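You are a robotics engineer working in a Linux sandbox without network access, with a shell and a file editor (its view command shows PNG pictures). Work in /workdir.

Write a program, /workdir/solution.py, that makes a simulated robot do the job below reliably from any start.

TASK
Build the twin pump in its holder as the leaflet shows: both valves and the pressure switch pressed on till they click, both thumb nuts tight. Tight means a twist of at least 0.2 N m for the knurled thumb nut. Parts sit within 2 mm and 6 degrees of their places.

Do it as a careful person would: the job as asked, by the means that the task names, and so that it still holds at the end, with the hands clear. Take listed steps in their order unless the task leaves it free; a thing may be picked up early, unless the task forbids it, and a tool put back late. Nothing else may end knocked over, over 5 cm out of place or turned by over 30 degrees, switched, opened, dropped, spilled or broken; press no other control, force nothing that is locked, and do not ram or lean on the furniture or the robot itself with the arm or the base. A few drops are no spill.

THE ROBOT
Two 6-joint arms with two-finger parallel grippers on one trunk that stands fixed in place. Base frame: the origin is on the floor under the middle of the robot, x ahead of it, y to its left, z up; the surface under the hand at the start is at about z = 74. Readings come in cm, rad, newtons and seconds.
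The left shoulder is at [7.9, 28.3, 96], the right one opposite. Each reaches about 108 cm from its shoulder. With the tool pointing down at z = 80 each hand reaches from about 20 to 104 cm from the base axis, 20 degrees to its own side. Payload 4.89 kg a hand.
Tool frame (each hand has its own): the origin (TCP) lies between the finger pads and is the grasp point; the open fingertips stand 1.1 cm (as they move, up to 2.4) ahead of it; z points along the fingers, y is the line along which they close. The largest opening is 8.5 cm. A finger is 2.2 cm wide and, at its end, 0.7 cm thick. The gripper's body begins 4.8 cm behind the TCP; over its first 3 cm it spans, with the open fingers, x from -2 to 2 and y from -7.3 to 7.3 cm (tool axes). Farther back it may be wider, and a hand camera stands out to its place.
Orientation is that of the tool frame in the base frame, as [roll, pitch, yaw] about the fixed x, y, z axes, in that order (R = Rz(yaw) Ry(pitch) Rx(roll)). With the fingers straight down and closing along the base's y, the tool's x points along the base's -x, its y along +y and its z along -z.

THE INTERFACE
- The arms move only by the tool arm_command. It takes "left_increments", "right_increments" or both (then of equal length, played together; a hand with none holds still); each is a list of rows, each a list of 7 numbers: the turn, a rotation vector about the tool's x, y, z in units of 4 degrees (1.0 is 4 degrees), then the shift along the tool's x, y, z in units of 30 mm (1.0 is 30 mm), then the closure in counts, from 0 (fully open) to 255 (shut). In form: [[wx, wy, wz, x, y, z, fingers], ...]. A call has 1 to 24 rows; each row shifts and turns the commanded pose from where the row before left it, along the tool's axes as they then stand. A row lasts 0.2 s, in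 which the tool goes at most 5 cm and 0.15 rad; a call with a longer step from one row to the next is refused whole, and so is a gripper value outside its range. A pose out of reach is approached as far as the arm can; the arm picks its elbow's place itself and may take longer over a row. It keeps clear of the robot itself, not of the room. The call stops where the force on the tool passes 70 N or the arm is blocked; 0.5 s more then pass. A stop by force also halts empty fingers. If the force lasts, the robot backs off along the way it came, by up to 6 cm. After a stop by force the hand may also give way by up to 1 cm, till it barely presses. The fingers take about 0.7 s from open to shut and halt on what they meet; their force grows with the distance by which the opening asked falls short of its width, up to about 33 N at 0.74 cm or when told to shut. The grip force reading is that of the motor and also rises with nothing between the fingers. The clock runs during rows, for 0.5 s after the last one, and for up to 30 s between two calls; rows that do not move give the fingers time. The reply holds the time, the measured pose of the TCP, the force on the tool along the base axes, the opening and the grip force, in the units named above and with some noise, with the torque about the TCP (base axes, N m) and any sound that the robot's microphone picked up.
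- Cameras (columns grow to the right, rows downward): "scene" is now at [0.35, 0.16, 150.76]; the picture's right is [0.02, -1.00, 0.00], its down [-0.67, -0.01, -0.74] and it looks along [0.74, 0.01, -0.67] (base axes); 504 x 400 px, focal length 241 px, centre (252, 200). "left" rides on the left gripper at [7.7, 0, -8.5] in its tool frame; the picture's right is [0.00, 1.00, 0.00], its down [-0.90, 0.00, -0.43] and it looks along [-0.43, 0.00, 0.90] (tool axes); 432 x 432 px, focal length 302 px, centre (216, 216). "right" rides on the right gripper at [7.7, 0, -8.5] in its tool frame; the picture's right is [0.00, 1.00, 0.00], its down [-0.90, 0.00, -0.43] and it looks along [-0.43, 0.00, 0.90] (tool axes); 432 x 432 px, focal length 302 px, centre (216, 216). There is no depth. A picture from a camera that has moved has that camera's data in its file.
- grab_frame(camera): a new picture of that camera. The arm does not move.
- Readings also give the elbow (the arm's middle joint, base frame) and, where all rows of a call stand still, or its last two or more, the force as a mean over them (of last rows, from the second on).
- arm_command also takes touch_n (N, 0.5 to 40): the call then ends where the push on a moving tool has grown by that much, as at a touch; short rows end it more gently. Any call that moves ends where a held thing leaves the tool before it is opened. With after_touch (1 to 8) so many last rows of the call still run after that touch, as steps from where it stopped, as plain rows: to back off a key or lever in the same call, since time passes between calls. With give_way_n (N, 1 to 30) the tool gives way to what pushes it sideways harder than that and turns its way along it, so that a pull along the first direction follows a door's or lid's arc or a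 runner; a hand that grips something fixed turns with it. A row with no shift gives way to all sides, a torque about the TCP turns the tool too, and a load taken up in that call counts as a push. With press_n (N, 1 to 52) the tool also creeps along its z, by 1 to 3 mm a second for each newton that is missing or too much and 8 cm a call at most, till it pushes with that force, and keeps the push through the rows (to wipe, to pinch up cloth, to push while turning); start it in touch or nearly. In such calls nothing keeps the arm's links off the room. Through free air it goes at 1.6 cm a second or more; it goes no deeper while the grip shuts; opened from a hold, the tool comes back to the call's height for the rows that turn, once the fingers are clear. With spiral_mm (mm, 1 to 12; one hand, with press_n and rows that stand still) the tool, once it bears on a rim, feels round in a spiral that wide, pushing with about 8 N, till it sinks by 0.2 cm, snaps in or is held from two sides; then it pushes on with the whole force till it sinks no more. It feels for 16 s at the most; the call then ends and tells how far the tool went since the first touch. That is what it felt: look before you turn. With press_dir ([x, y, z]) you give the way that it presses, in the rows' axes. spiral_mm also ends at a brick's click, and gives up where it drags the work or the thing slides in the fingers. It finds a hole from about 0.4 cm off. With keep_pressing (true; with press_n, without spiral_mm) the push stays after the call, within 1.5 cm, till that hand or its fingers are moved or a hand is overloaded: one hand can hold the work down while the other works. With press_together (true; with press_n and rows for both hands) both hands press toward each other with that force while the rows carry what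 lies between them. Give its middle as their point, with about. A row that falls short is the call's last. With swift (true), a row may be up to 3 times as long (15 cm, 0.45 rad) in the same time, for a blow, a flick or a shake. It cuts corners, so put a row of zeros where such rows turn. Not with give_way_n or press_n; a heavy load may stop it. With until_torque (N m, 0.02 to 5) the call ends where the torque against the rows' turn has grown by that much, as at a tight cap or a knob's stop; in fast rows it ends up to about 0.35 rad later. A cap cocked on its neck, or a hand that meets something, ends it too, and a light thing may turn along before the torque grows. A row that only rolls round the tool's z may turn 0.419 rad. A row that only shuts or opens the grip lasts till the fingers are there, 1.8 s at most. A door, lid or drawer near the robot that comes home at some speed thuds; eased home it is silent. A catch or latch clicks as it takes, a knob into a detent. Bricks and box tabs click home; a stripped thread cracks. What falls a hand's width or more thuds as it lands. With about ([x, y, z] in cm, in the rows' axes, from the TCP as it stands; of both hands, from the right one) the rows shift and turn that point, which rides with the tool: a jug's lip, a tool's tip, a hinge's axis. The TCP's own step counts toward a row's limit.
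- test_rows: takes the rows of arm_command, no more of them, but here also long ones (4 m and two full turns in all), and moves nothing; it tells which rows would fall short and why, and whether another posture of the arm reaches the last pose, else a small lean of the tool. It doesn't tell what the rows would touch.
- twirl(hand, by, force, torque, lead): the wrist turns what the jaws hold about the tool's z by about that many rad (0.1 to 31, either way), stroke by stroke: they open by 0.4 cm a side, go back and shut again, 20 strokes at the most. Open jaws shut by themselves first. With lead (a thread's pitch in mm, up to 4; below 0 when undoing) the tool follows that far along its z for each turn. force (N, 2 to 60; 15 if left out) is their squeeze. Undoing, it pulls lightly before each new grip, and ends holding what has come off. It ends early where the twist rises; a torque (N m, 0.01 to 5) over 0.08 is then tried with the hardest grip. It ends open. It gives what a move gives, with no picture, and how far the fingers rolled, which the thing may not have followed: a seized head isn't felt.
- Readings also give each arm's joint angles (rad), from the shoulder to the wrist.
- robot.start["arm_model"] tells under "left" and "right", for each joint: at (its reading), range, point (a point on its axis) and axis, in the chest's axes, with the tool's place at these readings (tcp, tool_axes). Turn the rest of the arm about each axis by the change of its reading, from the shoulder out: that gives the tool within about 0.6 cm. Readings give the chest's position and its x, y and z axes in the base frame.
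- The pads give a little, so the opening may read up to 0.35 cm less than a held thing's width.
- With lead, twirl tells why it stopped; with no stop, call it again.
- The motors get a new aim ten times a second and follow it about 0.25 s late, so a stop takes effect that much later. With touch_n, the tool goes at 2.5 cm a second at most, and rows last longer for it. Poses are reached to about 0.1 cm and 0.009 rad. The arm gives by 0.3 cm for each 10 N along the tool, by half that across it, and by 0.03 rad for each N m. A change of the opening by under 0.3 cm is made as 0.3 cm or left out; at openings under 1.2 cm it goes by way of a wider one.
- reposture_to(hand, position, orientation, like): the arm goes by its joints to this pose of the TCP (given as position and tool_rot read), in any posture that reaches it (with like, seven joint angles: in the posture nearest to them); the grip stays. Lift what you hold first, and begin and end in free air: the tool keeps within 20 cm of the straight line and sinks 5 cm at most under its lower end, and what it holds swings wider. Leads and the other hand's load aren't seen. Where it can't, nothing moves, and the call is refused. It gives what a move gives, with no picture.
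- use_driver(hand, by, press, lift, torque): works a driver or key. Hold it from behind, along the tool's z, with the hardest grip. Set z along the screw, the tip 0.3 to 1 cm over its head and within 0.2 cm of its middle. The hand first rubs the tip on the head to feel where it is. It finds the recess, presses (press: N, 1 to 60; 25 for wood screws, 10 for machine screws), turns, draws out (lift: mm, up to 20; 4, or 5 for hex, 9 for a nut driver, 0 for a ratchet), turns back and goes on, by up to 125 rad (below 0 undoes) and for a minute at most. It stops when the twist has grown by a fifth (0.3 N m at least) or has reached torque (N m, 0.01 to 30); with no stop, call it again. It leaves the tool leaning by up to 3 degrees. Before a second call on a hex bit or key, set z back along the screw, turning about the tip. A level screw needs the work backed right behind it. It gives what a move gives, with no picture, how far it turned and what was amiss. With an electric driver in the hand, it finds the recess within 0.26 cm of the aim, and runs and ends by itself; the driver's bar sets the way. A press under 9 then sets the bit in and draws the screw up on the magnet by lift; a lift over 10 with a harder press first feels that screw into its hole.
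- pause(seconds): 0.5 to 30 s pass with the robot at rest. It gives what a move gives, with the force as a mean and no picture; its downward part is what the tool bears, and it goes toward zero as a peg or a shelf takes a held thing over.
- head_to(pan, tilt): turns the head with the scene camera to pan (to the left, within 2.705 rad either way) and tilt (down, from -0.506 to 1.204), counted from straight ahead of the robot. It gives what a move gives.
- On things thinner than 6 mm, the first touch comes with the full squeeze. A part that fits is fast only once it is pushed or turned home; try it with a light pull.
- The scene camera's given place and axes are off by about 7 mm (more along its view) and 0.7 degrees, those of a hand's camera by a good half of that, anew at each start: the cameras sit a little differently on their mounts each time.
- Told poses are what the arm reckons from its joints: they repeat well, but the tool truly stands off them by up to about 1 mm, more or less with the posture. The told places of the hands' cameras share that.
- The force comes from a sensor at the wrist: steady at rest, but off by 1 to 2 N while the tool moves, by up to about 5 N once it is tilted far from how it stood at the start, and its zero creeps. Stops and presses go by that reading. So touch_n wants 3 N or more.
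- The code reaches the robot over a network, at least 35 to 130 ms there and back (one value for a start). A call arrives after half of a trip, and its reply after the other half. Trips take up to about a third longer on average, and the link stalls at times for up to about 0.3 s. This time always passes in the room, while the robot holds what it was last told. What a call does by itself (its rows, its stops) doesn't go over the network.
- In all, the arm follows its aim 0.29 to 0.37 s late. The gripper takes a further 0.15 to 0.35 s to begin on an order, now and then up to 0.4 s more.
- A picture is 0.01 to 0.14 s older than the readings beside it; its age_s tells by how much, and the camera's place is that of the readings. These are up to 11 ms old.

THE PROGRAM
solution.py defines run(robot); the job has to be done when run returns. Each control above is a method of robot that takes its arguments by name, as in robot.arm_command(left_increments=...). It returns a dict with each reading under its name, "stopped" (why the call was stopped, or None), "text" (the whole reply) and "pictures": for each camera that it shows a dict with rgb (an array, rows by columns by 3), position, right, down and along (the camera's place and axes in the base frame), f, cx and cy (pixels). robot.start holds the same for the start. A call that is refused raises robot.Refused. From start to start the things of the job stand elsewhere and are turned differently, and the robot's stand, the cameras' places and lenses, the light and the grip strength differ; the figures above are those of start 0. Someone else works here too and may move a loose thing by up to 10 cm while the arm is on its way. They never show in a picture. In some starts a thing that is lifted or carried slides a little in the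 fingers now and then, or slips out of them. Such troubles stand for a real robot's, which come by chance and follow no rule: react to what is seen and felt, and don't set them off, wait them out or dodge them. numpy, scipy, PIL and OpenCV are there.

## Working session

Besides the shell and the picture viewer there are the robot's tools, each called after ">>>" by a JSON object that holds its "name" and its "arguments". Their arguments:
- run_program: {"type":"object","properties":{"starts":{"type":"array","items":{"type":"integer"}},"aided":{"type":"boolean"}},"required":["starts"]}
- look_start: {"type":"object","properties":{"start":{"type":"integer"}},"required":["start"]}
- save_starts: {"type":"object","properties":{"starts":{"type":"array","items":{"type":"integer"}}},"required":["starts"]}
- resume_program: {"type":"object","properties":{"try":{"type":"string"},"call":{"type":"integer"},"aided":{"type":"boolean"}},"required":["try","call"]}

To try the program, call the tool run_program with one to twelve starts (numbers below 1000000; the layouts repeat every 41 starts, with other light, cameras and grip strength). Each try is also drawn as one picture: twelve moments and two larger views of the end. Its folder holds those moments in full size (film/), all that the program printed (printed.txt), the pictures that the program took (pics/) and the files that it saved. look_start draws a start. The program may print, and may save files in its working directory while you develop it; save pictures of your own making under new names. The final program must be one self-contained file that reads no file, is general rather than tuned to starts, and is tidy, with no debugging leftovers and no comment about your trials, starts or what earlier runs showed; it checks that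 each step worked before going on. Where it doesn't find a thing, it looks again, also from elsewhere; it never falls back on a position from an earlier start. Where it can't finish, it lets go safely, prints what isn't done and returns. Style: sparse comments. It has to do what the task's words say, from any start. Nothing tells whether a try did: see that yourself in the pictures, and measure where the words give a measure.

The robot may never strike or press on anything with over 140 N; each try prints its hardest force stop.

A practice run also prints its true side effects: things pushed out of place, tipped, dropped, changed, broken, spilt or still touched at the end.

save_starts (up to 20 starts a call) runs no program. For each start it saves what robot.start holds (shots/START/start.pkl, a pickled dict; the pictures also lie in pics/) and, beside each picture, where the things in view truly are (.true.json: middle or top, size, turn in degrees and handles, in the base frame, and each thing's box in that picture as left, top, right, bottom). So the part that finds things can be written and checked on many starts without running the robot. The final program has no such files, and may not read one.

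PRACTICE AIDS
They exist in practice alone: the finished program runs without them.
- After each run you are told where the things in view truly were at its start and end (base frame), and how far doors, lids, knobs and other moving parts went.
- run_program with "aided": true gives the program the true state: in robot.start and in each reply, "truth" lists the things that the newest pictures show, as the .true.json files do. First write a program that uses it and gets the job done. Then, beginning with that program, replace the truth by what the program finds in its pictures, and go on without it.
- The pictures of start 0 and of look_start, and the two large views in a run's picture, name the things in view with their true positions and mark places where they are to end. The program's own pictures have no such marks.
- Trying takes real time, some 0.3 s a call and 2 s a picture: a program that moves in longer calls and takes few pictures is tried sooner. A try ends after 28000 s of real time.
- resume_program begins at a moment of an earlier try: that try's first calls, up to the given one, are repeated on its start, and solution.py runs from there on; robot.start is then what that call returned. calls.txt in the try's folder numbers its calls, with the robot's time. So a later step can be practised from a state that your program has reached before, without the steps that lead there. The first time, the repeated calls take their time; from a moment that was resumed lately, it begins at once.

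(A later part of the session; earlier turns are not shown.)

>>> {"name": "run_program", "arguments": {"starts": [0,3,5,6,7,8,9,18], "aided": true}}

```text
start 0: the program ran to its end; ended at 1591 s after 648 calls; force stops 0; side effects: none; picture: runs/021_start0/film.png
truly, at the start (base frame, cm): twin motor unit middle [93.2, 33.9, 80.9], turned -173.0 degrees; brass drive hub middle [73.5, 25.4, 74.8], turned -81.0 degrees; hub bearing middle [74.3, 10.2, 74.4], turned 100.0 degrees; wobble plate middle [59.3, 20.2, 74.8], turned 126.0 degrees; twin pump diaphragm middle [74.2, 39.3, 74.6], turned -157.0 degrees; valve plate middle [90.1, 7.4, 74.7], turned -162.0 degrees; brass drive hub middle [68.0, 18.5, 74.8], turned -138.0 degrees; hub bearing middle [68.8, 28.0, 74.4], turned -109.0 degrees; wobble plate middle [52.3, 23.3, 74.8], turned -160.0 degrees; twin pump diaphragm middle [90.4, 21.5, 74.6], turned -5.0 degrees; valve plate middle [52.9, -0.9, 74.7], turned -179.0 degrees; drive housing middle [58.8, -25.3, 75.8], turned -66.0 degrees; head gasket middle [90.4, -21.9, 75.9], turned -90.0 degrees; twin pump head middle [74.6, -24.3, 75.6], turned -95.0 degrees; umbrella valve middle [95.5, -9.4, 74.8], turned -90.0 degrees; knurled thumb nut middle [51.9, 6.3, 74.7], turned -133.0 degrees
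truly, at the end (base frame, cm): twin motor unit middle [69.5, 0.0, 81.7], turned 91.0 degrees; twin pump diaphragm middle [69.6, -2.8, 84.4], turned 144.0 degrees; valve plate middle [69.6, -2.8, 84.9], turned 177.0 degrees; twin pump diaphragm middle [69.4, 2.8, 84.4], turned -42.0 degrees; valve plate middle [69.4, 2.8, 84.9], turned 163.0 degrees; drive housing middle [69.5, 0.0, 82.9], turned -89.0 degrees; twin pump head middle [69.5, 0.0, 86.6], turned -89.0 degrees; knurled thumb nut middle [69.6, -6.8, 88.0], turned -142.0 degrees; knurled thumb nut middle [69.4, 6.8, 88.0], turned 61.0 degrees; pressure switch middle [69.5, 0.0, 88.6], turned 89.0 degrees
The pump is built.

start 3: the program ran to its end; ended at 1743 s after 762 calls; force stops 0; side effects: none; picture: runs/021_start3/film.png
truly, at the start (base frame, cm): twin motor unit middle [92.0, 21.5, 80.9], turned 90.0 degrees; brass drive hub middle [76.7, -12.3, 74.8], turned -30.0 degrees; hub bearing middle [54.3, 20.9, 74.4], turned 163.0 degrees; wobble plate middle [58.0, 5.2, 74.8], turned 89.0 degrees; twin pump diaphragm middle [61.1, 17.4, 74.6], turned -122.0 degrees; valve plate middle [71.7, 7.8, 74.7], turned 4.0 degrees; brass drive hub middle [66.1, 28.6, 74.8], turned 61.0 degrees; hub bearing middle [81.5, -1.3, 74.4], turned -60.0 degrees; wobble plate middle [75.3, 23.7, 74.8], turned -167.0 degrees; twin pump diaphragm middle [80.6, 14.0, 74.6], turned 76.0 degrees; valve plate middle [90.2, 2.7, 74.7], turned -74.0 degrees; drive housing middle [55.0, -26.8, 75.8], turned 66.0 degrees; head gasket middle [91.1, -29.5, 75.9], turned -88.0 degrees; twin pump head middle [73.9, -30.6, 75.6], turned -103.0 degrees; umbrella valve middle [72.1, 2.1, 75.6],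 turned 30.0 degrees; knurled thumb nut middle [63.5, -2.2, 74.7], turned -67.0 degrees
truly, at the end (base frame, cm): twin motor unit middle [69.5, -5.0, 81.7], turned 90.0 degrees; drive housing middle [69.5, -5.0, 82.9], turned 90.0 degrees; head gasket middle [69.6, -5.0, 84.9], turned -90.0 degrees; twin pump head middle [69.6, -5.0, 86.6], turned -90.0 degrees; knurled thumb nut middle [69.5, 1.8, 88.0], turned -122.0 degrees; knurled thumb nut middle [69.5, -11.8, 88.0], turned -79.0 degrees; pressure switch middle [69.6, -5.0, 88.6], turned -167.0 degrees
The pump is built.

start 5: the program ran to its end; ended at 1425 s after 625 calls; force stops 0; side effects: none; picture: runs/021_start5/film.png
truly, at the start (base frame, cm): twin motor unit middle [77.0, 37.6, 80.9], turned -42.0 degrees; brass drive hub middle [68.4, 5.1, 74.8], turned -152.0 degrees; hub bearing middle [64.3, 26.7, 74.4], turned 155.0 degrees; wobble plate middle [93.0, 27.0, 74.8], turned -9.0 degrees; twin pump diaphragm middle [62.2, -3.7, 74.6], turned -170.0 degrees; valve plate middle [56.1, -12.8, 74.7], turned 31.0 degrees; brass drive hub middle [86.8, 4.9, 74.8], turned 52.0 degrees; hub bearing middle [92.9, 7.6, 74.4], turned -170.0 degrees; wobble plate middle [55.7, 7.8, 74.8], turned 170.0 degrees; twin pump diaphragm middle [79.3, -0.1, 74.6], turned -132.0 degrees; valve plate middle [88.5, -1.1, 74.7], turned -89.0 degrees; drive housing middle [62.7, -29.1, 75.8], turned -138.0 degrees; head gasket middle [93.0, -25.2, 75.9], turned -90.0 degrees; twin pump head middle [77.7, -28.3, 75.6], turned -103.0 degrees; knurled thumb nut middle [58.1, 14.8, 74.7], turned -78.0 degrees; umbrella valve middle [88.0, -28.2, 75.3], turned -90.0 degrees
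truly, at the end (base frame, cm): twin motor unit middle [69.5, -5.0, 81.7], turned -89.0 degrees; drive housing middle [69.5, -5.0, 82.9], turned -89.0 degrees; head gasket middle [69.5, -5.0, 84.9], turned -89.0 degrees; twin pump head middle [69.5, -5.0, 86.6], turned -89.0 degrees; knurled thumb nut middle [69.6, -11.8, 88.0], turned -127.0 degrees; knurled thumb nut middle [69.4, 1.8, 88.0], turned -60.0 degrees; pressure switch middle [69.5, -5.0, 88.6], turned -126.0 degrees
The pump is built.

start 6: the program ran to its end; ended at 1720 s after 799 calls; force stops 0; side effects: none; picture: runs/021_start6/film.png
truly, at the start (base frame, cm): twin motor unit middle [64.3, 29.2, 80.9], turned -70.0 degrees; brass drive hub middle [62.0, -11.3, 74.8], turned -68.0 degrees; hub bearing middle [61.1, 17.7, 74.4], turned -176.0 degrees; wobble plate middle [55.4, -4.4, 74.8], turned 38.0 degrees; twin pump diaphragm middle [81.2, 23.4, 74.6], turned -77.0 degrees; valve plate middle [88.6, 9.7, 74.7], turned -179.0 degrees; hub bearing middle [58.7, -16.6, 74.4], turned -1.0 degrees; wobble plate middle [63.2, 12.7, 74.8], turned 170.0 degrees; twin pump diaphragm middle [57.1, 4.7, 74.6], turned -97.0 degrees; valve plate middle [79.5, 1.7, 74.7], turned 85.0 degrees; drive housing middle [51.3, -16.8, 75.8], turned 87.0 degrees; head gasket middle [93.8, -34.7, 75.9], turned -96.0 degrees; twin pump head middle [77.3, -33.7, 75.6], turned -88.0 degrees; umbrella valve middle [73.7, -0.8, 74.8], turned -89.0 degrees; knurled thumb nut middle [74.4, -7.2, 74.7], turned 170.0 degrees; umbrella valve middle [54.9, -31.3, 74.8], turned -178.0 degrees
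truly, at the end (base frame, cm): twin motor unit middle [69.5, -10.0, 81.7], turned -91.0 degrees; valve plate middle [69.5, -12.8, 84.9], turned 152.0 degrees; valve plate middle [69.5, -7.2, 84.9], turned 103.0 degrees; drive housing middle [69.5, -10.0, 82.9], turned 90.0 degrees; head gasket middle [69.5, -10.0, 84.9], turned -90.0 degrees; twin pump head middle [69.5, -10.0, 86.6], turned -91.0 degrees; umbrella valve middle [69.5, -7.2, 86.0], turned 162.0 degrees; knurled thumb nut middle [69.4, -16.8, 88.0], turned 166.0 degrees; knurled thumb nut middle [69.5, -3.2, 88.0], turned -13.0 degrees; pressure switch middle [69.5, -10.0, 88.6], turned -82.0 degrees
The pump is built.

start 7: the program ran to its end; ended at 457 s after 252 calls; force stops 0; side effects: none; picture: runs/021_start7/film.png
truly, at the start (base frame, cm): twin motor unit middle [94.6, 35.7, 80.9], turned -118.0 degrees; brass drive hub middle [83.5, 37.4, 74.8], turned -154.0 degrees; hub bearing middle [65.8, 39.3, 74.4], turned 127.0 degrees; wobble plate middle [94.6, 16.3, 74.8], turned 108.0 degrees; twin pump diaphragm middle [64.0, 23.2, 74.6], turned 32.0 degrees; valve plate middle [84.0, 27.7, 74.7], turned 167.0 degrees; brass drive hub middle [74.7, 20.1, 74.8], turned -143.0 degrees; hub bearing middle [77.2, 28.6, 74.4], turned 22.0 degrees; wobble plate middle [63.2, 5.3, 74.8], turned 0.0 degrees; twin pump diaphragm middle [81.2, 0.7, 74.6], turned -51.0 degrees; valve plate middle [54.8, 9.9, 74.7], turned -90.0 degrees; drive housing middle [56.6, -16.1, 75.8], turned -20.0 degrees; head gasket middle [94.1, -20.4, 75.9], turned -91.0 degrees; twin pump head middle [76.2, -23.4, 75.6], turned -101.0 degrees; umbrella valve middle [67.4, -0.1, 74.8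], turned -69.0 degrees; knurled thumb nut middle [65.0, 13.2, 74.7], turned 74.0 degrees
truly, at the end (base frame, cm): twin motor unit middle [94.6, 35.7, 80.9], turned -118.0 degrees; wobble plate middle [94.6, 16.3, 74.8], turned 108.0 degrees; twin pump diaphragm middle [64.0, 23.2, 74.6], turned 32.0 degrees; valve plate middle [84.0, 27.7, 74.7], turned 167.0 degrees; brass drive hub middle [74.7, 20.1, 74.8], turned -143.0 degrees; wobble plate middle [63.2, 5.3, 74.8], turned 0.0 degrees; twin pump diaphragm middle [81.2, 0.7, 74.6], turned -51.0 degrees; valve plate middle [54.8, 9.9, 74.7], turned -90.0 degrees; drive housing middle [56.6, -16.1, 75.8], turned -20.0 degrees; head gasket middle [94.1, -20.4, 75.9], turned -91.0 degrees; twin pump head middle [76.2, -23.4, 75.6], turned -101.0 degrees; umbrella valve middle [67.4, -0.1, 74.8], turned -69.0 degrees; knurled thumb nut middle [65.0, 13.2, 74.7], turned 74.0 degrees; knurled thumb nut middle [88.0, 9.3, 74.7], turned -13.0 degrees; pressure switch middle [83.1, 11.3, 75.3], turned -100.0 degrees
Stopped: the holder was not found. Not done: motor unit, drive hub, drive hub, bearing, be

start 8: the program ran to its end; ended at 1830 s after 763 calls; force stops 0; side effects: none; picture: runs/021_start8/film.png
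truly, at the start (base frame, cm): twin motor unit middle [92.7, 27.5, 80.9], turned 93.0 degrees; brass drive hub middle [75.9, 13.5, 74.8], turned 31.0 degrees; hub bearing middle [85.8, 18.8, 74.4], turned 97.0 degrees; wobble plate middle [64.0, 17.8, 74.8], turned 149.0 degrees; twin pump diaphragm middle [84.4, 6.5, 74.6], turned -116.0 degrees; valve plate middle [60.6, 8.6, 74.7], turned 158.0 degrees; brass drive hub middle [62.3, 23.9, 74.8], turned -14.0 degrees; hub bearing middle [70.1, 32.5, 74.4], turned -41.0 degrees; wobble plate middle [78.0, 41.1, 74.8], turned -9.0 degrees; twin pump diaphragm middle [49.6, 22.8, 74.6], turned 112.0 degrees; valve plate middle [78.1, -9.9, 74.7], turned 178.0 degrees; drive housing middle [59.1, -12.6, 75.8], turned 40.0 degrees; head gasket middle [92.9, -23.6, 75.9], turned -83.0 degrees; twin pump head middle [73.0, -23.6, 75.6], turned -94.0 degrees; umbrella valve middle [77.9, 2.5, 74.8], turned -161.0 degrees; knurled thumb nut middle [76.7, 24.2, 74.7], turned 69.0 degrees
truly, at the end (base frame, cm): twin motor unit middle [69.5, 0.0, 81.7], turned 90.0 degrees; drive housing middle [69.5, 0.0, 82.9], turned 90.0 degrees; head gasket middle [69.5, 0.0, 84.9], turned -90.0 degrees; twin pump head middle [69.5, 0.0, 86.6], turned -90.0 degrees; knurled thumb nut middle [69.5, -6.8, 88.0], turned -5.0 degrees; knurled thumb nut middle [69.4, 6.8, 88.0], turned -80.0 degrees; pressure switch middle [69.5, 0.0, 88.6], turned -100.0 degrees
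The pump is built.

start 9: the program ran to its end; ended at 1454 s after 618 calls; force stops 0; side effects: none; picture: runs/021_start9/film.png
truly, at the start (base frame, cm): twin motor unit middle [76.6, 7.8, 80.9], turned -65.0 degrees; brass drive hub middle [67.1, 15.0, 74.8], turned 70.0 degrees; hub bearing middle [80.2, 22.7, 74.4], turned -33.0 degrees; wobble plate middle [53.3, 14.1, 74.8], turned 158.0 degrees; twin pump diaphragm middle [81.6, -7.1, 74.6], turned 8.0 degrees; valve plate middle [63.2, -19.2, 74.7], turned 97.0 degrees; brass drive hub middle [75.2, -11.0, 74.8], turned 173.0 degrees; hub bearing middle [61.7, 0.6, 74.4], turned 125.0 degrees; wobble plate middle [60.7, 26.1, 74.8], turned -142.0 degrees; twin pump diaphragm middle [93.5, -8.4, 74.6], turned -150.0 degrees; valve plate middle [80.5, -20.5, 74.7], turned 133.0 degrees; drive housing middle [66.5, -40.3, 75.8], turned -84.0 degrees; head gasket middle [90.0, -36.8, 75.9], turned -97.0 degrees; twin pump head middle [75.9, -34.9, 75.6], turned -88.0 degrees; umbrella valve middle [80.3, -50.8, 74.8], turned 168.0 degrees; knurled thumb nut middle [90.8, -21.3, 74.7], turned 106.0 degrees
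truly, at the end (base frame, cm): twin motor unit middle [69.5, -15.0, 81.7], turned -91.0 degrees; brass drive hub middle [69.4, -17.8, 82.1], turned 44.0 degrees; hub bearing middle [69.4, -17.8, 82.5], turned -74.0 degrees; wobble plate middle [69.5, -12.2, 83.0], turned 136.0 degrees; valve plate middle [69.6, -12.2, 84.9], turned 138.0 degrees; wobble plate middle [69.4, -17.9, 83.0], turned -176.0 degrees; valve plate middle [69.4, -17.8, 84.9], turned 179.0 degrees; drive housing middle [69.5, -15.0, 82.9], turned -91.0 degrees; twin pump head middle [69.4, -15.0, 86.6], turned -91.0 degrees; knurled thumb nut middle [69.6, -8.2, 88.0], turned -93.0 degrees; pressure switch middle [69.4, -15.0, 88.6], turned 28.0 degrees
The pump is built.

start 18: the program ran to its end; ended at 1807 s after 798 calls; force stops 0; side effects: none; picture: runs/021_start18/film.png
truly, at the start (base frame, cm): twin motor unit middle [99.9, 29.4, 80.9], turned 173.0 degrees; brass drive hub middle [79.1, -10.7, 74.8], turned -159.0 degrees; hub bearing middle [78.8, 19.3, 74.4], turned -102.0 degrees; wobble plate middle [59.3, 15.2, 74.8], turned 1.0 degrees; twin pump diaphragm middle [86.7, 13.5, 74.6], turned 145.0 degrees; valve plate middle [96.7, -0.8, 74.7], turned -26.0 degrees; hub bearing middle [57.4, 34.1, 74.4], turned -22.0 degrees; wobble plate middle [60.1, 24.2, 74.8], turned -22.0 degrees; twin pump diaphragm middle [79.1, 28.8, 74.6], turned 126.0 degrees; valve plate middle [97.1, 7.9, 74.7], turned -148.0 degrees; drive housing middle [60.5, -30.6, 75.8], turned 6.0 degrees; head gasket middle [95.8, -27.3, 75.9], turned -96.0 degrees; twin pump head middle [77.1, -29.0, 75.6], turned -116.0 degrees; umbrella valve middle [54.5, -13.2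, 74.8], turned -104.0 degrees; knurled thumb nut middle [69.5, -7.8, 74.7], turned -55.0 degrees; knurled thumb nut middle [71.6, -16.3, 74.7], turned -68.0 degrees
truly, at the end (base frame, cm): twin motor unit middle [74.5, -5.0, 81.7], turned 89.0 degrees; drive housing middle [74.6, -5.0, 82.9], turned 89.0 degrees; head gasket middle [74.5, -5.0, 84.9], turned -91.0 degrees; twin pump head middle [74.5, -5.0, 86.6], turned -91.0 degrees; knurled thumb nut middle [74.6, 1.8, 88.0], turned -21.0 degrees; knurled thumb nut middle [74.4, -11.8, 88.0], turned -66.0 degrees; pressure switch middle [74.5, -5.0, 88.6], turned -14.0 degrees
The pump is built.
```

```bash
cd /workdir; cp -r src bak/src021; cat > dev/tr <<'E'
#!/bin/bash
# troubles of a run
cd /workdir; for d in runs/$1_start*; do echo "--- $(basename $d)"; dev/lg $(basename $d) 150 | grep -E 'PRINT|STUCK|NOT|END|None|SLID|SPIRAL|TOUCH|left the tool|MISSING \[.+\]|found|fell|Error| ! ' | grep -vE 'pump is built|snap|slipped out|rose to the torque| ! (left|right) [0-9.]+ \['; done
E
chmod +x dev/tr; dev/tr 021; dev/lg 021_start7
```

```text
--- 021_start0
172#87 ! left the held thing left the tool [90.12 27.56 84.16] y-9.9 l[-0. -0.1] 4.24 [0. 0.1 0.3]
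186#94 seen [40, 41, 42] motor unit fell None TRUE [92.8, 33.0] 74.0 y-177 t0
206#100 found 43 45 motor unit [93. 33.] 0.56
218#106 seen [46, 47, 48] motor unit fell [92.76 32.99 74.] y2.6 t0.0 s0.67 TRUE [92.8, 33.0] 74.0 y-177 t0
393#192 ! left it sank and bears again, or is held from two sides [69.62 2.64 84.65] y-90.2 l[-0.6 0.1] 2.4 [-2.27 0.69 7.36]
394#193 SPIRAL 8 [69.62 2.66 84.98] [-0.1 -0.11 -0.47] [-0.4 -0.1 -0.3]
394#194 lower STUCK [-0.06 -0.1 0.32] F [-0.4 -0.1 -0.3]
401#200 hover 80 SLID [-0.06 -0.02 2.44] up[-0. 0.2] y15.0 world [69.7 2.82 82.99] y-15.7 t0.2 TRUE [69.7, 2.9] 82.9 y113 t0
407#201 ! left it sank and bears again, or is held from two sides [69.48 2.76 84.62] y-90.7 l[-0.2 -0.1] 2.4 [-0.9 -0.06 7.07]
408#202 SPIRAL 8 [69.45 2.77 84.92] [-0.27 -0.1 -0.51] [-0.1 -0.1 -0.3]
408#203 lower STUCK [-0.25 -0.01 0.33] F [-0.1 -0.1 -0.3]
414#208 hover 82 SLID [-0.06 0.01 2.28] up[0.2 0.2] y15.0 world [69.69 2.61 82.93] y-15.3 t0.4 TRUE [69.7, 2.7] 82.9 y113 t0
426#209 ! left it sank and bears again, or is held from two sides [69.55 2.65 84.67] y-90.7 l[0.3 0.1] 2.4 [-0.08 -0.21 7.66]
426#210 SPIRAL 8 [69.58 2.7 85.13] [-0.08 0.03 -0.08] [-0.1 -0.1 -0.6]
426#211 lower STUCK [-0.06 -0.07 0.7] F [-0.1 -0.1 -0.6]
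446#219 ! left it sank and bears again, or is held from two sides [69.66 2.58 84.42] y-90.3 l[-0.9 0.6] 2.4 [-1.58 0.41 7.48]
447#220 SPIRAL 8 [69.7 2.6 84.72] [-0.09 -0.19 -0.48] [-2.1 0.2 -1.1]
485#241 hover 92 SLID [-0.13 0.01 2.52] up[0.5 -0.1] y-30.1 world [62.93 -7.4 84.6] y-60.2 t0.6 TRUE [63.0, -7.3] 84.6 y-159 t0
523#261 ! left the held thing left the tool [62.68 0.42 86.84] y-86.3 l[0. -0.4] 2.6 [-0.5 -0.4 0.5]
541#268 seen [100, 101, 102] wobble plate fell None TRUE [61.3, 8.7] 74.0 y96 t0
552#274 found 103 105 wobble plate [61. 9.] 0.77
567#281 seen [106, 107, 108] wobble plate fell [61.27 8.67 74.] y-0.9 t0.0 s0.83 TRUE [61.3, 8.7] 74.0 y96 t0
672#336 hover 127 SLID [-0.04 -0.07 4.08] up[0. 0.1] y0.2 world [63.06 4.52 90.54] y89.8 t0.3 TRUE [63.0, 4.5] 90.5 y-90 t0
769#383 hover 143 SLID [0.07 0.09 3.17] up[0.5 0.1] y-15.5 world [75.75 -7.61 86.34] y-75.2 t0.1 TRUE [75.7, -7.5] 86.4 y142 t0
897#451 hover 168 SLID [0.02 -0.09 3.26] up[-0.1 0.2] y-15.8 world [76.08 7.08 87.37] y15.4 t0.1 TRUE [76.0, 7.0] 87.4 y-118 t1
1542#625 hover 224 SLID [-0.14 -0.04 3.18] up[0.2 0.2] y41.6 world [76.22 4.33 89.84] y47.5 t0.2 TRUE [76.2, 4.3] 89.9 y89 t0
1590#648 END cpu 79
--- 021_start18
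216#125 found 36 59 motor unit [100. 29.] 0.41
216#125 grasp drive hub None
228#129 grasp drive hub None
365#201 lower STUCK [0.08 0.07 3.1] F [0.2 1.6 -4.7]
422#230 hover 91 SLID [0. 0.01 2.63] up[0.1 0.] y44.0 world [80.8 2.26 84.5] y-43.6 t0.1 TRUE [80.8, 2.2] 84.4 y139 t0
681#373 hover 139 SLID [-0.1 -0.03 3.88] up[-0.2 0.2] y0.1 world [67.98 -0.56 90.47] y90.0 t0.3 TRUE [67.9, -0.6] 90.4 y90 t0
743#404 hover 149 SLID [0.15 0.13 2.69] up[-0.2 -0.7] y14.3 world [74.53 -2.35 84.55] y-14.7 t0.7 TRUE [74.4, -2.4] 83.7 y116 t10
761#406 SPIRAL 8 [74.53 -2.28 86.63] [0.12 0.22 -0.61] [-0.1 -0.1 -0.1]
761#407 hover 150 SLID [0.13 0.11 2.37] up[0.1 -0.5] y14.3 world [74.64 -2.15 84.26] y-14.8 t0.4 TRUE [74.5, -2.1] 83.8 y122 t0
761#407 lower STUCK [0.15 0.26 0.46] F [-0.1 -0.1 -0.1]
769#414 hover 151 SLID [0.14 0.11 2.18] up[0.1 -0.9] y14.3 world [74.49 -2.21 84.42] y-14.8 t0.6 TRUE [74.4, -2.2] 83.8 y122 t0
788#416 SPIRAL 8 [74.23 -2.56 86.62] [-0.16 -0.21 0.01] [5.5 4.9 1.8]
788#417 lower STUCK [-0.14 0.01 0.64] F [5.5 4.9 1.8]
813#426 SPIRAL 8 [74.62 -2.53 86.61] [0.17 0.06 0.04] [-0.2 0.1 -0.5]
813#427 hover 154 SLID [0.17 -0.17 2.17] up[0.1 -0.8] y14.3 world [74.4 -2.39 84.45] y-13.0 t0.8 TRUE [74.6, -2.4] 83.8 y124 t1
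813#427 lower STUCK [-0.09 0.02 0.65] F [-0.2 0.1 -0.5]
818#432 hover 155 SLID [0.18 -0.18 2.6] up[0.1 -0.8] y14.3 world [74.67 -2.37 84.8] y-14.5 t0.2 TRUE [74.9, -2.4] 84.6 y123 t0
825#433 ! left it sank and bears again, or is held from two sides [74.61 -2.59 86.59] y-89.6 l[-0.9 -0.] 1.33 [-1.41 2.31 5.84]
826#434 SPIRAL 8 [74.61 -2.58 86.83] [-0.28 -0.03 -0.57] [0.2 -0.1 -1.1]
826#435 lower STUCK [-0.1 0.01 0.43] F [0.2 -0.1 -1.1]
833#441 hover 157 SLID [0.16 -0.16 2.41] up[0.2 -1.1] y14.3 world [74.37 -2.43 84.18] y-14.9 t0.3 TRUE [74.5, -2.4] 83.8 y122 t0
839#442 ! left it sank and bears again, or is held from two sides [74.58 -2.23 86.63] y-88.9 l[-1. -0.5] 1.33 [-0.75 0.82 7.05]
840#443 SPIRAL 8 [74.61 -2.22 86.74] [0.05 0.38 0.15] [-0.7 -4.3 -2.9]
840#444 hover 158 SLID [0.14 -0.17 2.16] up[0.2 -1.6] y14.3 world [74.39 -2.11 84.59] y-13.3 t1.0 TRUE [74.6, -2.1] 83.9 y124 t1
840#444 lower STUCK [-0.1 0.3 0.79] F [-0.7 -4.3 -2.9]
842#445 PRINT diaphragm: it does not go in; trying again
878#468 hover 165 SLID [0.04 0.17 3.11] up[0.3 -0.3] y14.4 world [74.52 -2.24 84.15] y-14.8 t0.2 TRUE [74.3, -2.2] 83.9 y104 t8
896#470 SPIRAL 8 [74.41 -2.17 86.6] [0.05 0.13 -0.66] [-0.1 -3. 0.8]
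896#471 hover 166 SLID [0.05 0.13 2.65] up[-0.2 -0.1] y14.5 world [74.54 -2.09 83.95] y-14.9 t0.8 TRUE [74.4, -2.1] 83.8 y103 t0
938#497 hover 175 SLID [0.04 0.11 2.56] up[-0.1 0.4] y-29.9 world [74.48 -7.75 84.5] y-60.6 t0.5 TRUE [74.3, -7.8] 83.8 y79 t8
957#499 SPIRAL 8 [74.14 -7.86 86.61] [-0.23 -0.06 -0.45] [4.7 -1.8 1.5]
957#500 hover 176 SLID [0.06 0.15 2.8] up[-0.2 0.5] y-30.1 world [74.32 -7.82 83.81] y-60.3 t0.2 TRUE [74.2, -7.8] 83.8 y80 t0
1120#593 hover 207 SLID [0.08 0.11 2.84] up[-0.3 -0.1] y15.2 world [81.12 -6.78 87.51] y-14.9 t0.2 TRUE [81.0, -6.8] 87.2 y-36 t2
1129#601 hover 209 SLID [0.08 0.13 3.06] up[-0.3 0.] y15.2 world [74.6 -2.4 85.39] y-14.9 t0.2 TRUE [74.5, -2.4] 85.3 y-36 t2
1542#738 hover 254 SLID [-0.09 0.02 2.76] up[-0.1 -0.] y-14.8 world [67.93 -7.22 90.45] y13.7 t0.3 TRUE [67.9, -7.2] 90.4 y-40 t1
1807#798 END cpu 76
--- 021_start3
157#82 PRINT thumb nut: it is not where it was; trying again
163#86 seen [39, 40] thumb nut None TRUE [63.6, 5.9] 74.0 y-71 t0
177#93 found 41 43 thumb nut [64. 6.] 0.75
191#100 seen [44, 45, 46] thumb nut fell [63.56 5.94 74.] y2.8 t0.0 s0.67 TRUE [63.6, 5.9] 74.0 y-71 t0
391#204 hover 81 SLID [-0.03 -0. 2.58] up[0.1 -0.] y29.6 world [76.25 -6.8 84.61] y-29.7 t0.3 TRUE [76.2, -6.7] 84.7 y-79 t0
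406#211 ! left it sank and bears again, or is held from two sides [69.19 -2.37 85.18] y-90.7 l[0.5 0.] 2.4 [-1.77 0.55 7.02]
406#212 SPIRAL 8 [69.22 -2.38 85.58] [-0.48 -0.07 0.33] [2. 0. -1.3]
406#213 lower STUCK [-0.48 -0.16 0.85] F [2. 0. -1.3]
419#221 ! left it sank and bears again, or is held from two sides [69.54 -2.22 84.63] y-90.2 l[0.3 0.1] 2.4 [-0.43 0.83 6.07]
420#222 SPIRAL 8 [69.5 -2.21 84.91] [-0.26 -0.06 -0.49] [0.6 1.3 -0.8]
632#337 hover 125 SLID [0.01 -0.13 2.85] up[-0.2 -0.4] y15.1 world [75.81 -6.7 86.37] y-15.5 t0.3 TRUE [75.9, -6.6] 86.3 y43 t0
684#372 hover 135 SLID [0.04 0.1 2.94] up[0. -1.] y-44.2 world [69.61 -7.85 84.27] y-45.7 t0.3 TRUE [69.5, -7.8] 83.6 y-150 t9
695#373 ! left it sank and bears again, or is held from two sides [69.54 -8.33 86.86] y-89.3 l[-0.2 0.9] 1.33 [-0.68 0.53 6.93]
696#374 SPIRAL 8 [69.57 -8.26 86.93] [0.02 -0.37 -0.29] [-0.5 4.6 -3.7]
696#375 hover 136 SLID [0.07 0.12 2.58] up[0.2 -1.5] y-44.2 world [69.67 -8.13 84.35] y-45.1 t1.6 TRUE [69.5, -8.1] 83.7 y-145 t4
696#375 lower STUCK [0.1 -0.24 0.55] F [-0.5 4.6 -3.7]
708#383 ! left it sank and bears again, or is held from two sides [69.68 -7.92 86.83] y-90.4 l[-1.4 -0.] 1.33 [-0.37 -0.22 6.15]
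709#384 SPIRAL 8 [69.72 -7.94 87.13] [0.2 -0.14 -0.26] [0. 0.5 -0.9]
709#385 hover 138 SLID [0.05 0.05 2.72] up[0.3 -1.4] y-44.0 world [69.71 -7.89 84.41] y-46.3 t0.3 TRUE [69.6, -7.8] 84.1 y-146 t1
709#385 lower STUCK [0.15 -0. 0.61] F [0. 0.5 -0.9]
871#476 SPIRAL 8 [69.67 -2.37 88.67] [-0.13 -0.09 -0.02] [-1. 1.8 0.7]
871#477 lower STUCK [-0.16 -0.05 0.35] F [-1. 1.8 0.7]
894#484 SPIRAL 8 [69.57 -2.35 88.62] [-0.24 -0.13 -0.24] [0.8 1.1 -0.1]
894#485 lower STUCK [-0.27 -0.01 0.3] F [0.8 1.1 -0.1]
918#492 SPIRAL 8 [69.66 -1.72 88.67] [-0.22 0.72 -0.22] [-0.2 -5. 1.4]
918#493 lower STUCK [-0.19 0.56 0.35] F [-0.2 -5. 1.4]
942#501 SPIRAL 8 [69.55 -2.09 88.62] [-0.35 0.19 -0.11] [2.1 0.4 1.9]
942#502 lower STUCK [-0.27 0.23 0.3] F [2.1 0.4 1.9]
965#509 SPIRAL 8 [69.48 -1.93 88.64] [-0.21 0.4 -0.22] [1.3 -2.2 0.9]
965#510 lower STUCK [-0.36 0.39 0.32] F [1.3 -2.2 0.9]
966#511 PRINT umbrella valve: it does not go in; trying again
1053#558 PRINT umbrella valve: the fingers missed it; trying again
1072#568 PRINT umbrella valve: the fingers missed it; trying again
1742#762 END cpu 71
--- 021_start5
148#80 seen [36, 37] drive hub None TRUE [72.7, 9.9] 74.0 y-148 t0
162#87 found 38 40 drive hub [73. 10.] 0.76
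176#94 seen [41, 42, 43] drive hub fell [72.76 9.98 74.2] y55.4 t0.0 s0.76 TRUE [72.7, 9.9] 74.0 y-148 t0
258#134 ! left it sank and bears again, or is held from two sides [69.73 -2.15 83.85] y-89.4 l[-0.6 0.5] 1.85 [-0.29 1.34 7.08]
259#135 SPIRAL 8 [69.77 -2.17 84.16] [0.22 0.11 -1.11] [-1.5 0.1 -0.9]
259#136 hover 59 SLID [-0.03 -0.01 2.45] up[0.3 -0.4] y-31.1 world [69.73 -2.18 81.71] y121.7 t0.3 TRUE [69.7, -2.2] 81.6 y-112 t2
259#136 lower STUCK [0.16 0.14 0.46] F [-1.5 0.1 -0.9]
526#288 hover 111 SLID [-0.05 0.02 4.09] up[0.2 -0.1] y-0.1 world [62.91 -0.74 90.21] y90.3 t0.4 TRUE [62.9, -0.8] 90.2 y-90 t0
618#339 hover 127 SLID [-0.2 -0.01 3.08] up[-0.1 -0.8] y44.6 world [75.95 -3.32 86.36] y-44.6 t0.5 TRUE [75.9, -3.5] 86.5 y175 t0
636#346 ! right it sank and bears again, or is held from two sides [69.39 -7.67 86.64] y90.2 l[-0.3 0.3] 1.32 [0.13 0.76 7.38]
637#347 SPIRAL 8 [69.36 -7.69 86.98] [-0.19 0.32 -0.26] [0.2 -0.3 -0.7]
637#348 hover 130 SLID [-0.21 -0.04 2.82] up[-0.1 -1.] y44.6 world [69.41 -7.5 84.16] y-44.4 t0.9 TRUE [69.4, -7.7] 84.1 y173 t0
637#348 lower STUCK [-0.17 0.42 0.36] F [0.2 -0.3 -0.7]
642#353 hover 131 SLID [-0.23 -0.01 3.06] up[0.2 -1.] y44.6 world [69.54 -7.97 84.47] y-44.9 t0.5 TRUE [69.5, -8.2] 84.7 y172 t1
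648#354 ! right it sank and bears again, or is held from two sides [69.33 -7.98 86.64] y90.2 l[-0.6 -0.1] 1.32 [-0.06 -0.62 6.75]
649#355 SPIRAL 8 [69.32 -8.01 86.97] [-0.17 0.2 -0.56] [0.1 -0.3 -1.2]
649#356 hover 132 SLID [-0.22 -0.08 3.03] up[0.2 -1.2] y44.6 world [69.43 -7.78 83.94] y-44.4 t0.7 TRUE [69.3, -8.0] 84.1 y173 t0
800#448 hover 163 SLID [0.04 0.16 3.25] up[0.3 -0.4] y30.0 world [75.75 -3.53 87.34] y60.3 t0.2 TRUE [75.9, -3.5] 87.3 y-56 t2
1375#595 ! left it sank and bears again, or is held from two sides [69.64 -5.06 90.48] y-91.2 l[-0.3 -0.1] 2.77 [-0.77 0.54 6.53]
1376#596 SPIRAL 8 [69.6 -5.08 90.77] [-0.04 0.02 -0.25] [0.3 0.1 0.]
1376#597 lower STUCK [-0.01 -0.05 0.41] F [0.3 0.1 0.]
1381#602 hover 211 SLID [-0.04 0.03 3.14] up[1.2 -0.1] y15.2 world [69.64 -5. 87.88] y-16.4 t1.5 TRUE [69.6, -4.9] 87.9 y-130 t3
1384#603 ! left it sank and bears again, or is held from two sides [69.6 -5.02 90.52] y-91.2 l[-0.2 -0.3] 2.77 [-0.5 -0.53 6.12]
1385#604 SPIRAL 8 [69.6 -5.02 90.76] [-0.03 -0.08 -0.26] [0.2 0.5 -0.1]
1424#625 END cpu 59
--- 021_start6
208#125 found 36 59 
281#175 found 60 83 thumb nut [74. -7.] 0.53
387#228 hover 102 SLID [0.19 -0.02 2.67] up[-0.1 0.3] y14.8 world [63.25 -2.69 84.32] y74.5 t0.3 TRUE [63.1, -2.8] 84.4 y11 t1
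423#250 hover 110 SLID [-0.08 -0.04 2.75] up[-0.3 0.1] y44.4 world [76.04 -8.48 84.31] y44.9 t0.2 TRUE [75.9, -8.6] 84.4 y61 t1
588#344 hover 142 SLID [-0.05 -0.06 2.64] up[-0.5 0.3] y30.1 world [62.91 -17.34 84.59] y-30.4 t0.2 TRUE [62.9, -17.4] 84.6 y133 t0
603#351 ! left it sank and bears again, or is held from two sides [69.15 -12.57 84.83] y-90.7 l[1.3 -1.2] 3.6 [1.09 2.42 7.32]
604#352 SPIRAL 8 [69.18 -12.59 85.24] [-0.21 0.32 -0.05] [1.5 0.7 -0.7]
604#353 lower STUCK [-0.17 0.3 0.36] F [1.5 0.7 -0.7]
625#364 NOT SEATED [0.04 -0.19 0.03] y5.8 t0.0
777#451 NOT SEATED [-0.01 0.12 0.43] y-1.1 t0.0
788#457 PRINT diaphragm: the fingers missed it; trying again
794#461 NOT SEATED [-0.04 0.02 0.6] y-0.1 t4.9
816#470 PRINT diaphragm: the fingers missed it; trying again
822#474 NOT SEATED [-0.2 0.08 0.81] y-5.5 t6.3
834#480 PRINT diaphragm: the fingers missed it; trying again
934#537 TOUCH [0.07 -0.03 2.97] [0.5 1.6 0.1] [-0.23, 0.09, -0.01] the force on the tool changed by as much as was asked; the commanded pose now lies 
936#539 PRINT umbrella valve: the fingers met something; trying again
953#549 PRINT umbrella valve: the fingers missed it; trying again
976#560 PRINT umbrella valve: the fingers missed it; trying again
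1004#572 PRINT umbrella valve: the fingers missed it; trying again
1066#602 hover 223 SLID [-0.11 0.04 3.21] up[-0.1 -0.2] y-14.0 world [63.05 -11.85 87.27] y-76.6 t0.1 TRUE [63.0, -11.9] 87.2 y161 t4
1074#610 hover 225 SLID [-0.11 -0.02 3.18] up[-0.3 -0.1] y-14.0 world [69.38 -7.35 85.67] y-76.6 t0.3 TRUE [69.3, -7.4] 85.5 y161 t4
1092#612 SPIRAL 8 [69.63 -6.91 88.59] [0.21 0.33 -0.26] [0.2 -0.3 0.3]
1720#799 END cpu 75
--- 021_start7
448#250 PRINT Stopped: the holder was not found. Not done: motor unit, drive hub, drive hub, bearing, bearing, wobble plate, wobble plate, drive housi
457#252 END cpu 8
--- 021_start8
217#117 hover 50 SLID [0.01 0.05 2.67] up[-0.3 0.] y29.9 world [69.67 2.65 82.39] y-30.7 t0.1 TRUE [69.6, 2.8] 82.5 y23 t0
221#118 ! left it sank and bears again, or is held from two sides [69.55 2.67 83.83] y-90.7 l[0.5 -0.5] 1.85 [-2.39 -0.11 5.26]
222#119 SPIRAL 8 [69.54 2.68 84.03] [-0.08 0.02 -1.03] [0.4 -0.4 -0.1]
244#133 PRINT drive hub: it is not where it was; trying again
251#137 seen [57, 58] drive hub None TRUE [60.0, 17.3] 74.0 y-23 t0
265#144 found 59 61 drive hub [60. 17.] 0.77
280#151 seen [62, 63, 64] drive hub fell [60.01 17.25 74.] y10.8 t0.0 s0.72 TRUE [60.0, 17.3] 74.0 y-23 t0
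474#258 hover 101 SLID [-0.01 0.03 2.67] up[0.4 -0.3] y-44.8 world [69.57 -2.78 82.21] y-45.7 t0.4 TRUE [69.6, -2.8] 82.2 y-58 t0
514#277 hover 108 SLID [-0.16 -0.03 4.03] up[0.2 0.5] y0.2 world [63.18 4.42 90.39] y89.2 t0.4 TRUE [63.2, 4.3] 90.4 y89 t0
609#327 ! left the held thing left the tool [59.75 -0.16 82.94] y-82.8 l[-0.7 0.2] 0.35 [-0.1 0.2 -0.2]
624#334 seen [124, 125, 126] diaphragm fell [57.23 3.8 74.] y16.5 t0.0 s0.66 TRUE [57.2, 3.8] 74.0 y91 t0
664#350 SPIRAL 8 [69.52 -2.91 86.59] [-0.04 0.11 -0.57] [1.7 0. 2.7]
664#351 hover 132 SLID [0.03 -0.04 2.84] up[0. 0.5] y-0.4 world [69.48 -2.9 83.75] y-0.5 t0.6 TRUE [69.5, -2.8] 83.8 y78 t0
765#403 seen [147, 148, 149] valve plate fell [63.81 -20.63 76.34] y32.2 t89.9 s0.54 TRUE [64.2, -21.3] 73.2 y-147 t90
811#426 hover 156 SLID [-0.13 -0.03 2.92] up[0.3 -0.3] y-8.5 world [63.18 1.77 86.55] y97.3 t0.1 TRUE [63.2, 1.6] 86.7 y-74 t180
838#436 SPIRAL 8 [69.43 -2.66 87.5] [0.02 0.06 -0.28] [0.6 0. 0.4]
838#437 hover 159 SLID [-0.11 -0.04 2.66] up[0.7 -0.1] y-8.5 world [69.48 -2.58 84.84] y97.9 t0.2 TRUE [69.4, -2.8] 85.0 y-77 t180
838#437 lower STUCK [-0.03 0.1 0.64] F [0.6 0. 0.4]
862#444 SPIRAL 8 [69.11 -2.86 87.4] [-0.32 0. -0.09] [1.1 -1. 0.7]
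862#445 hover 161 SLID [-0.06 0. 2.5] up[0.9 -0.3] y-8.6 world [69.12 -2.83 84.9] y97.7 t0.2 TRUE [69.1, -3.0] 85.0 y-78 t180
862#445 lower STUCK [-0.38 -0.14 0.7] F [1.1 -1. 0.7]
886#452 SPIRAL 8 [69.24 -2.43 87.38] [-0.25 0.13 -0.03] [0.2 -0.2 -1.]
886#453 lower STUCK [-0.26 0.29 0.68] F [0.2 -0.2 -1.]
910#460 SPIRAL 8 [69.6 -2.56 87.19] [0.22 0.16 -0.15] [0.3 -0.1 -1.5]
910#461 hover 165 SLID [-0.04 -0.01 2.32] up[0.7 0.1] y-8.6 world [69.63 -2.56 84.86] y97.8 t0.5 TRUE [69.6, -2.8] 85.0 y-78 t180
910#461 lower STUCK [0.13 0.12 0.66] F [0.3 -0.1 -1.5]
933#468 SPIRAL 8 [69.74 -2.85 86.99] [0.11 -0.17 -0.14] [0.6 0.2 0.7]
933#469 hover 167 SLID [-0.01 -0.02 2.17] up[0.9 0.2] y-8.7 world [69.76 -2.85 84.82] y98.0 t0.5 TRUE [69.8, -3.1] 85.0 y-79 t180
933#469 lower STUCK [0.26 -0.17 0.62] F [0.6 0.2 0.7]
935#470 PRINT valve plate: it does not go in; trying again
998#499 seen [172, 173, 174] valve plate fell [54.68 -0.02 75.39] y80.4 t177.1 s0.53 
1035#516 seen [177, 178, 179] valve plate fell [54.06 0.17 76.38] y-180.0 t90.7 s0.63 TRUE [54.1, 0.9] 73.1 y-180 t90
1279#645 hover 220 SLID [0. 0.04 5.31] up[-1. -0.2] y-0.0 world [69.56 -0.01 84.93] y90.1 t1.5 TRUE [69.6, -0.1] 85.1 y-90 t0
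1324#665 hover 227 SLID [0.05 0.06 2.93] up[0.5 -0.2] y15.1 world [76.02 2.13 90.32] y-15.2 t0.4 TRUE [76.0, 2.2] 90.4 y-42 t0
1547#699 hover 237 SLID [0.03 0.06 3.13] up[0.1 -0.1] y-29.9 world [76.2 -11.41 90.1] y-59.6 t0.2 TRUE [76.2, -11.3] 90.0 y23 t1
1779#735 hover 247 SLID [0.02 0.02 3.34] up[-0. 0.] y32.7 world [76.1 -4.55 89.72] y57.3 t0.4 TRUE [76.1, -4.4] 89.7 y-102 t1
1789#742 ! left it sank and bears again, or is held from two sides [69.55 -0.12 90.69] y-90.0 l[-0.3 0.3] 2.76 [-1.87 0.1 6.65]
1790#743 SPIRAL 8 [69.55 -0.12 91.] [0.01 -0.04 -0.26] [-0.2 0.2 -0.2]
1830#763 END cpu 78
--- 021_start9
202#105 hover 45 SLID [0.18 0. 7.35] up[-0.2 0.] y0.2 world [76.09 -10.5 79.98] y90.0 t0.1 TRUE [76.1, -10.4] 80.0 y-90 t0
207#110 hover 47 SLID [0.18 0.01 7.33] up[-0.4 0.] y0.3 world [69.52 -15.07 77.86] y90.0 t0.1 TRUE [69.5, -14.9] 77.8 y-90 t0
207#110 lower STUCK [0.02 -0.02 3.08] F [0.1 -0.9 -3.8]
320#166 ! left it sank and bears again, or is held from two sides [69.28 -17.81 84.07] y-90.4 l[1.1 -0.4] 2.0 [0.13 2.03 6.62]
321#167 SPIRAL 8 [69.36 -17.8 84.32] [-0.16 0.1 -0.88] [1.9 -0.4 -0.3]
321#168 hover 65 SLID [0.01 0.02 2.56] up[0.1 -0.9] y-42.4 world [69.43 -17.81 81.76] y-47.8 t2.0 TRUE [69.3, -17.9] 81.5 y44 t2
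321#168 lower STUCK [-0.14 0.16 0.51] F [1.9 -0.4 -0.3]
372#198 hover 73 SLID [0.01 0.03 2.68] up[-0. -0.1] y-30.0 world [63.08 -7.77 84.71] y29.7 t0.3 TRUE [63.1, -7.8] 84.7 y138 t0
572#302 hover 106 SLID [-0.02 0.04 4.05] up[-0. -0.1] y0.0 world [63.12 -10.76 90.35] y89.8 t0.0 TRUE [63.1, -10.8] 90.4 y-90 t0
615#325 hover 114 SLID [-0.15 0.02 3.07] up[-0. 0.2] y-15.2 world [76.21 -7.76 86.37] y15.1 t0.5 TRUE [76.2, -7.9] 86.5 y33 t0
635#334 ! right it sank and bears again, or is held from two sides [69.41 -11.99 86.68] y90.6 l[-0.3 0.3] 1.32 [0.2 1.1 7.52]
636#335 SPIRAL 8 [69.39 -12.04 86.91] [-0.15 0.35 -0.32] [2.1 -3.2 -2.9]
858#461 hover 160 SLID [0.06 -0.01 3.35] up[-0.1 -0.] y14.8 world [76.11 -13.43 87.19] y75.1 t0.3 TRUE [76.1, -13.5] 87.2 y-124 t0
1408#595 hover 204 SLID [-0.07 0.03 3.25] up[0.1 -0.3] y-2.6 world [62.64 -10.59 89.81] y93.2 t0.2 TRUE [62.7, -10.7] 89.9 y28 t0
1454#618 END cpu 58
100#62 calibrated [74.58 4.86 74.] y89.9 t0.0 0.38 [-0.75 1.04 0.68] [0.27 0.31 0.12]
126#74 calibrated [90.31 -19.06 74.] y89.1 t0.0 0.19 [-0.13 0.25 0.01] [0.31 -0.4 0.05]
229#136 calibrated [74.45 4.94 74.] y89.9 t0.0 0.91 [-0.2 0.1 0.47] [-0.2 -0.32 0.12]
262#150 calibrated [74.59 4.85 74.] y90.0 t0.0 0.38 [-0.6 0.83 0.64] [-0.14 0.06 -0.09]
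288#162 calibrated [90.38 -21.09 74.] y89.1 t0.0 0.19 [-0.54 -0.55 0.85] [-1.38 0.52 0.26]
388#223 calibrated [74.46 4.94 74.] y90.2 t0.0 0.9 [-0.26 0.07 0.47] [-0.3 -0.15 -0.12]
423#238 calibrated [74.58 4.85 74.] y89.9 t0.0 0.38 [-0.66 0.93 0.66] [0.05 0.14 0.07]
448#250 calibrated [90.39 -18.72 74.] y89.1 t0.0 0.24 [-0.38 0.87 -0.93] [0.11 -0.03 0.22]
448#250 PRINT Stopped: the holder was not found. Not done: motor unit, drive hub, drive hub, bearing, bearing, wobble plate, wobble plate, drive housing, diaphragm, diaphragm, valve plate, valve plate
457#252 END cpu 8
```

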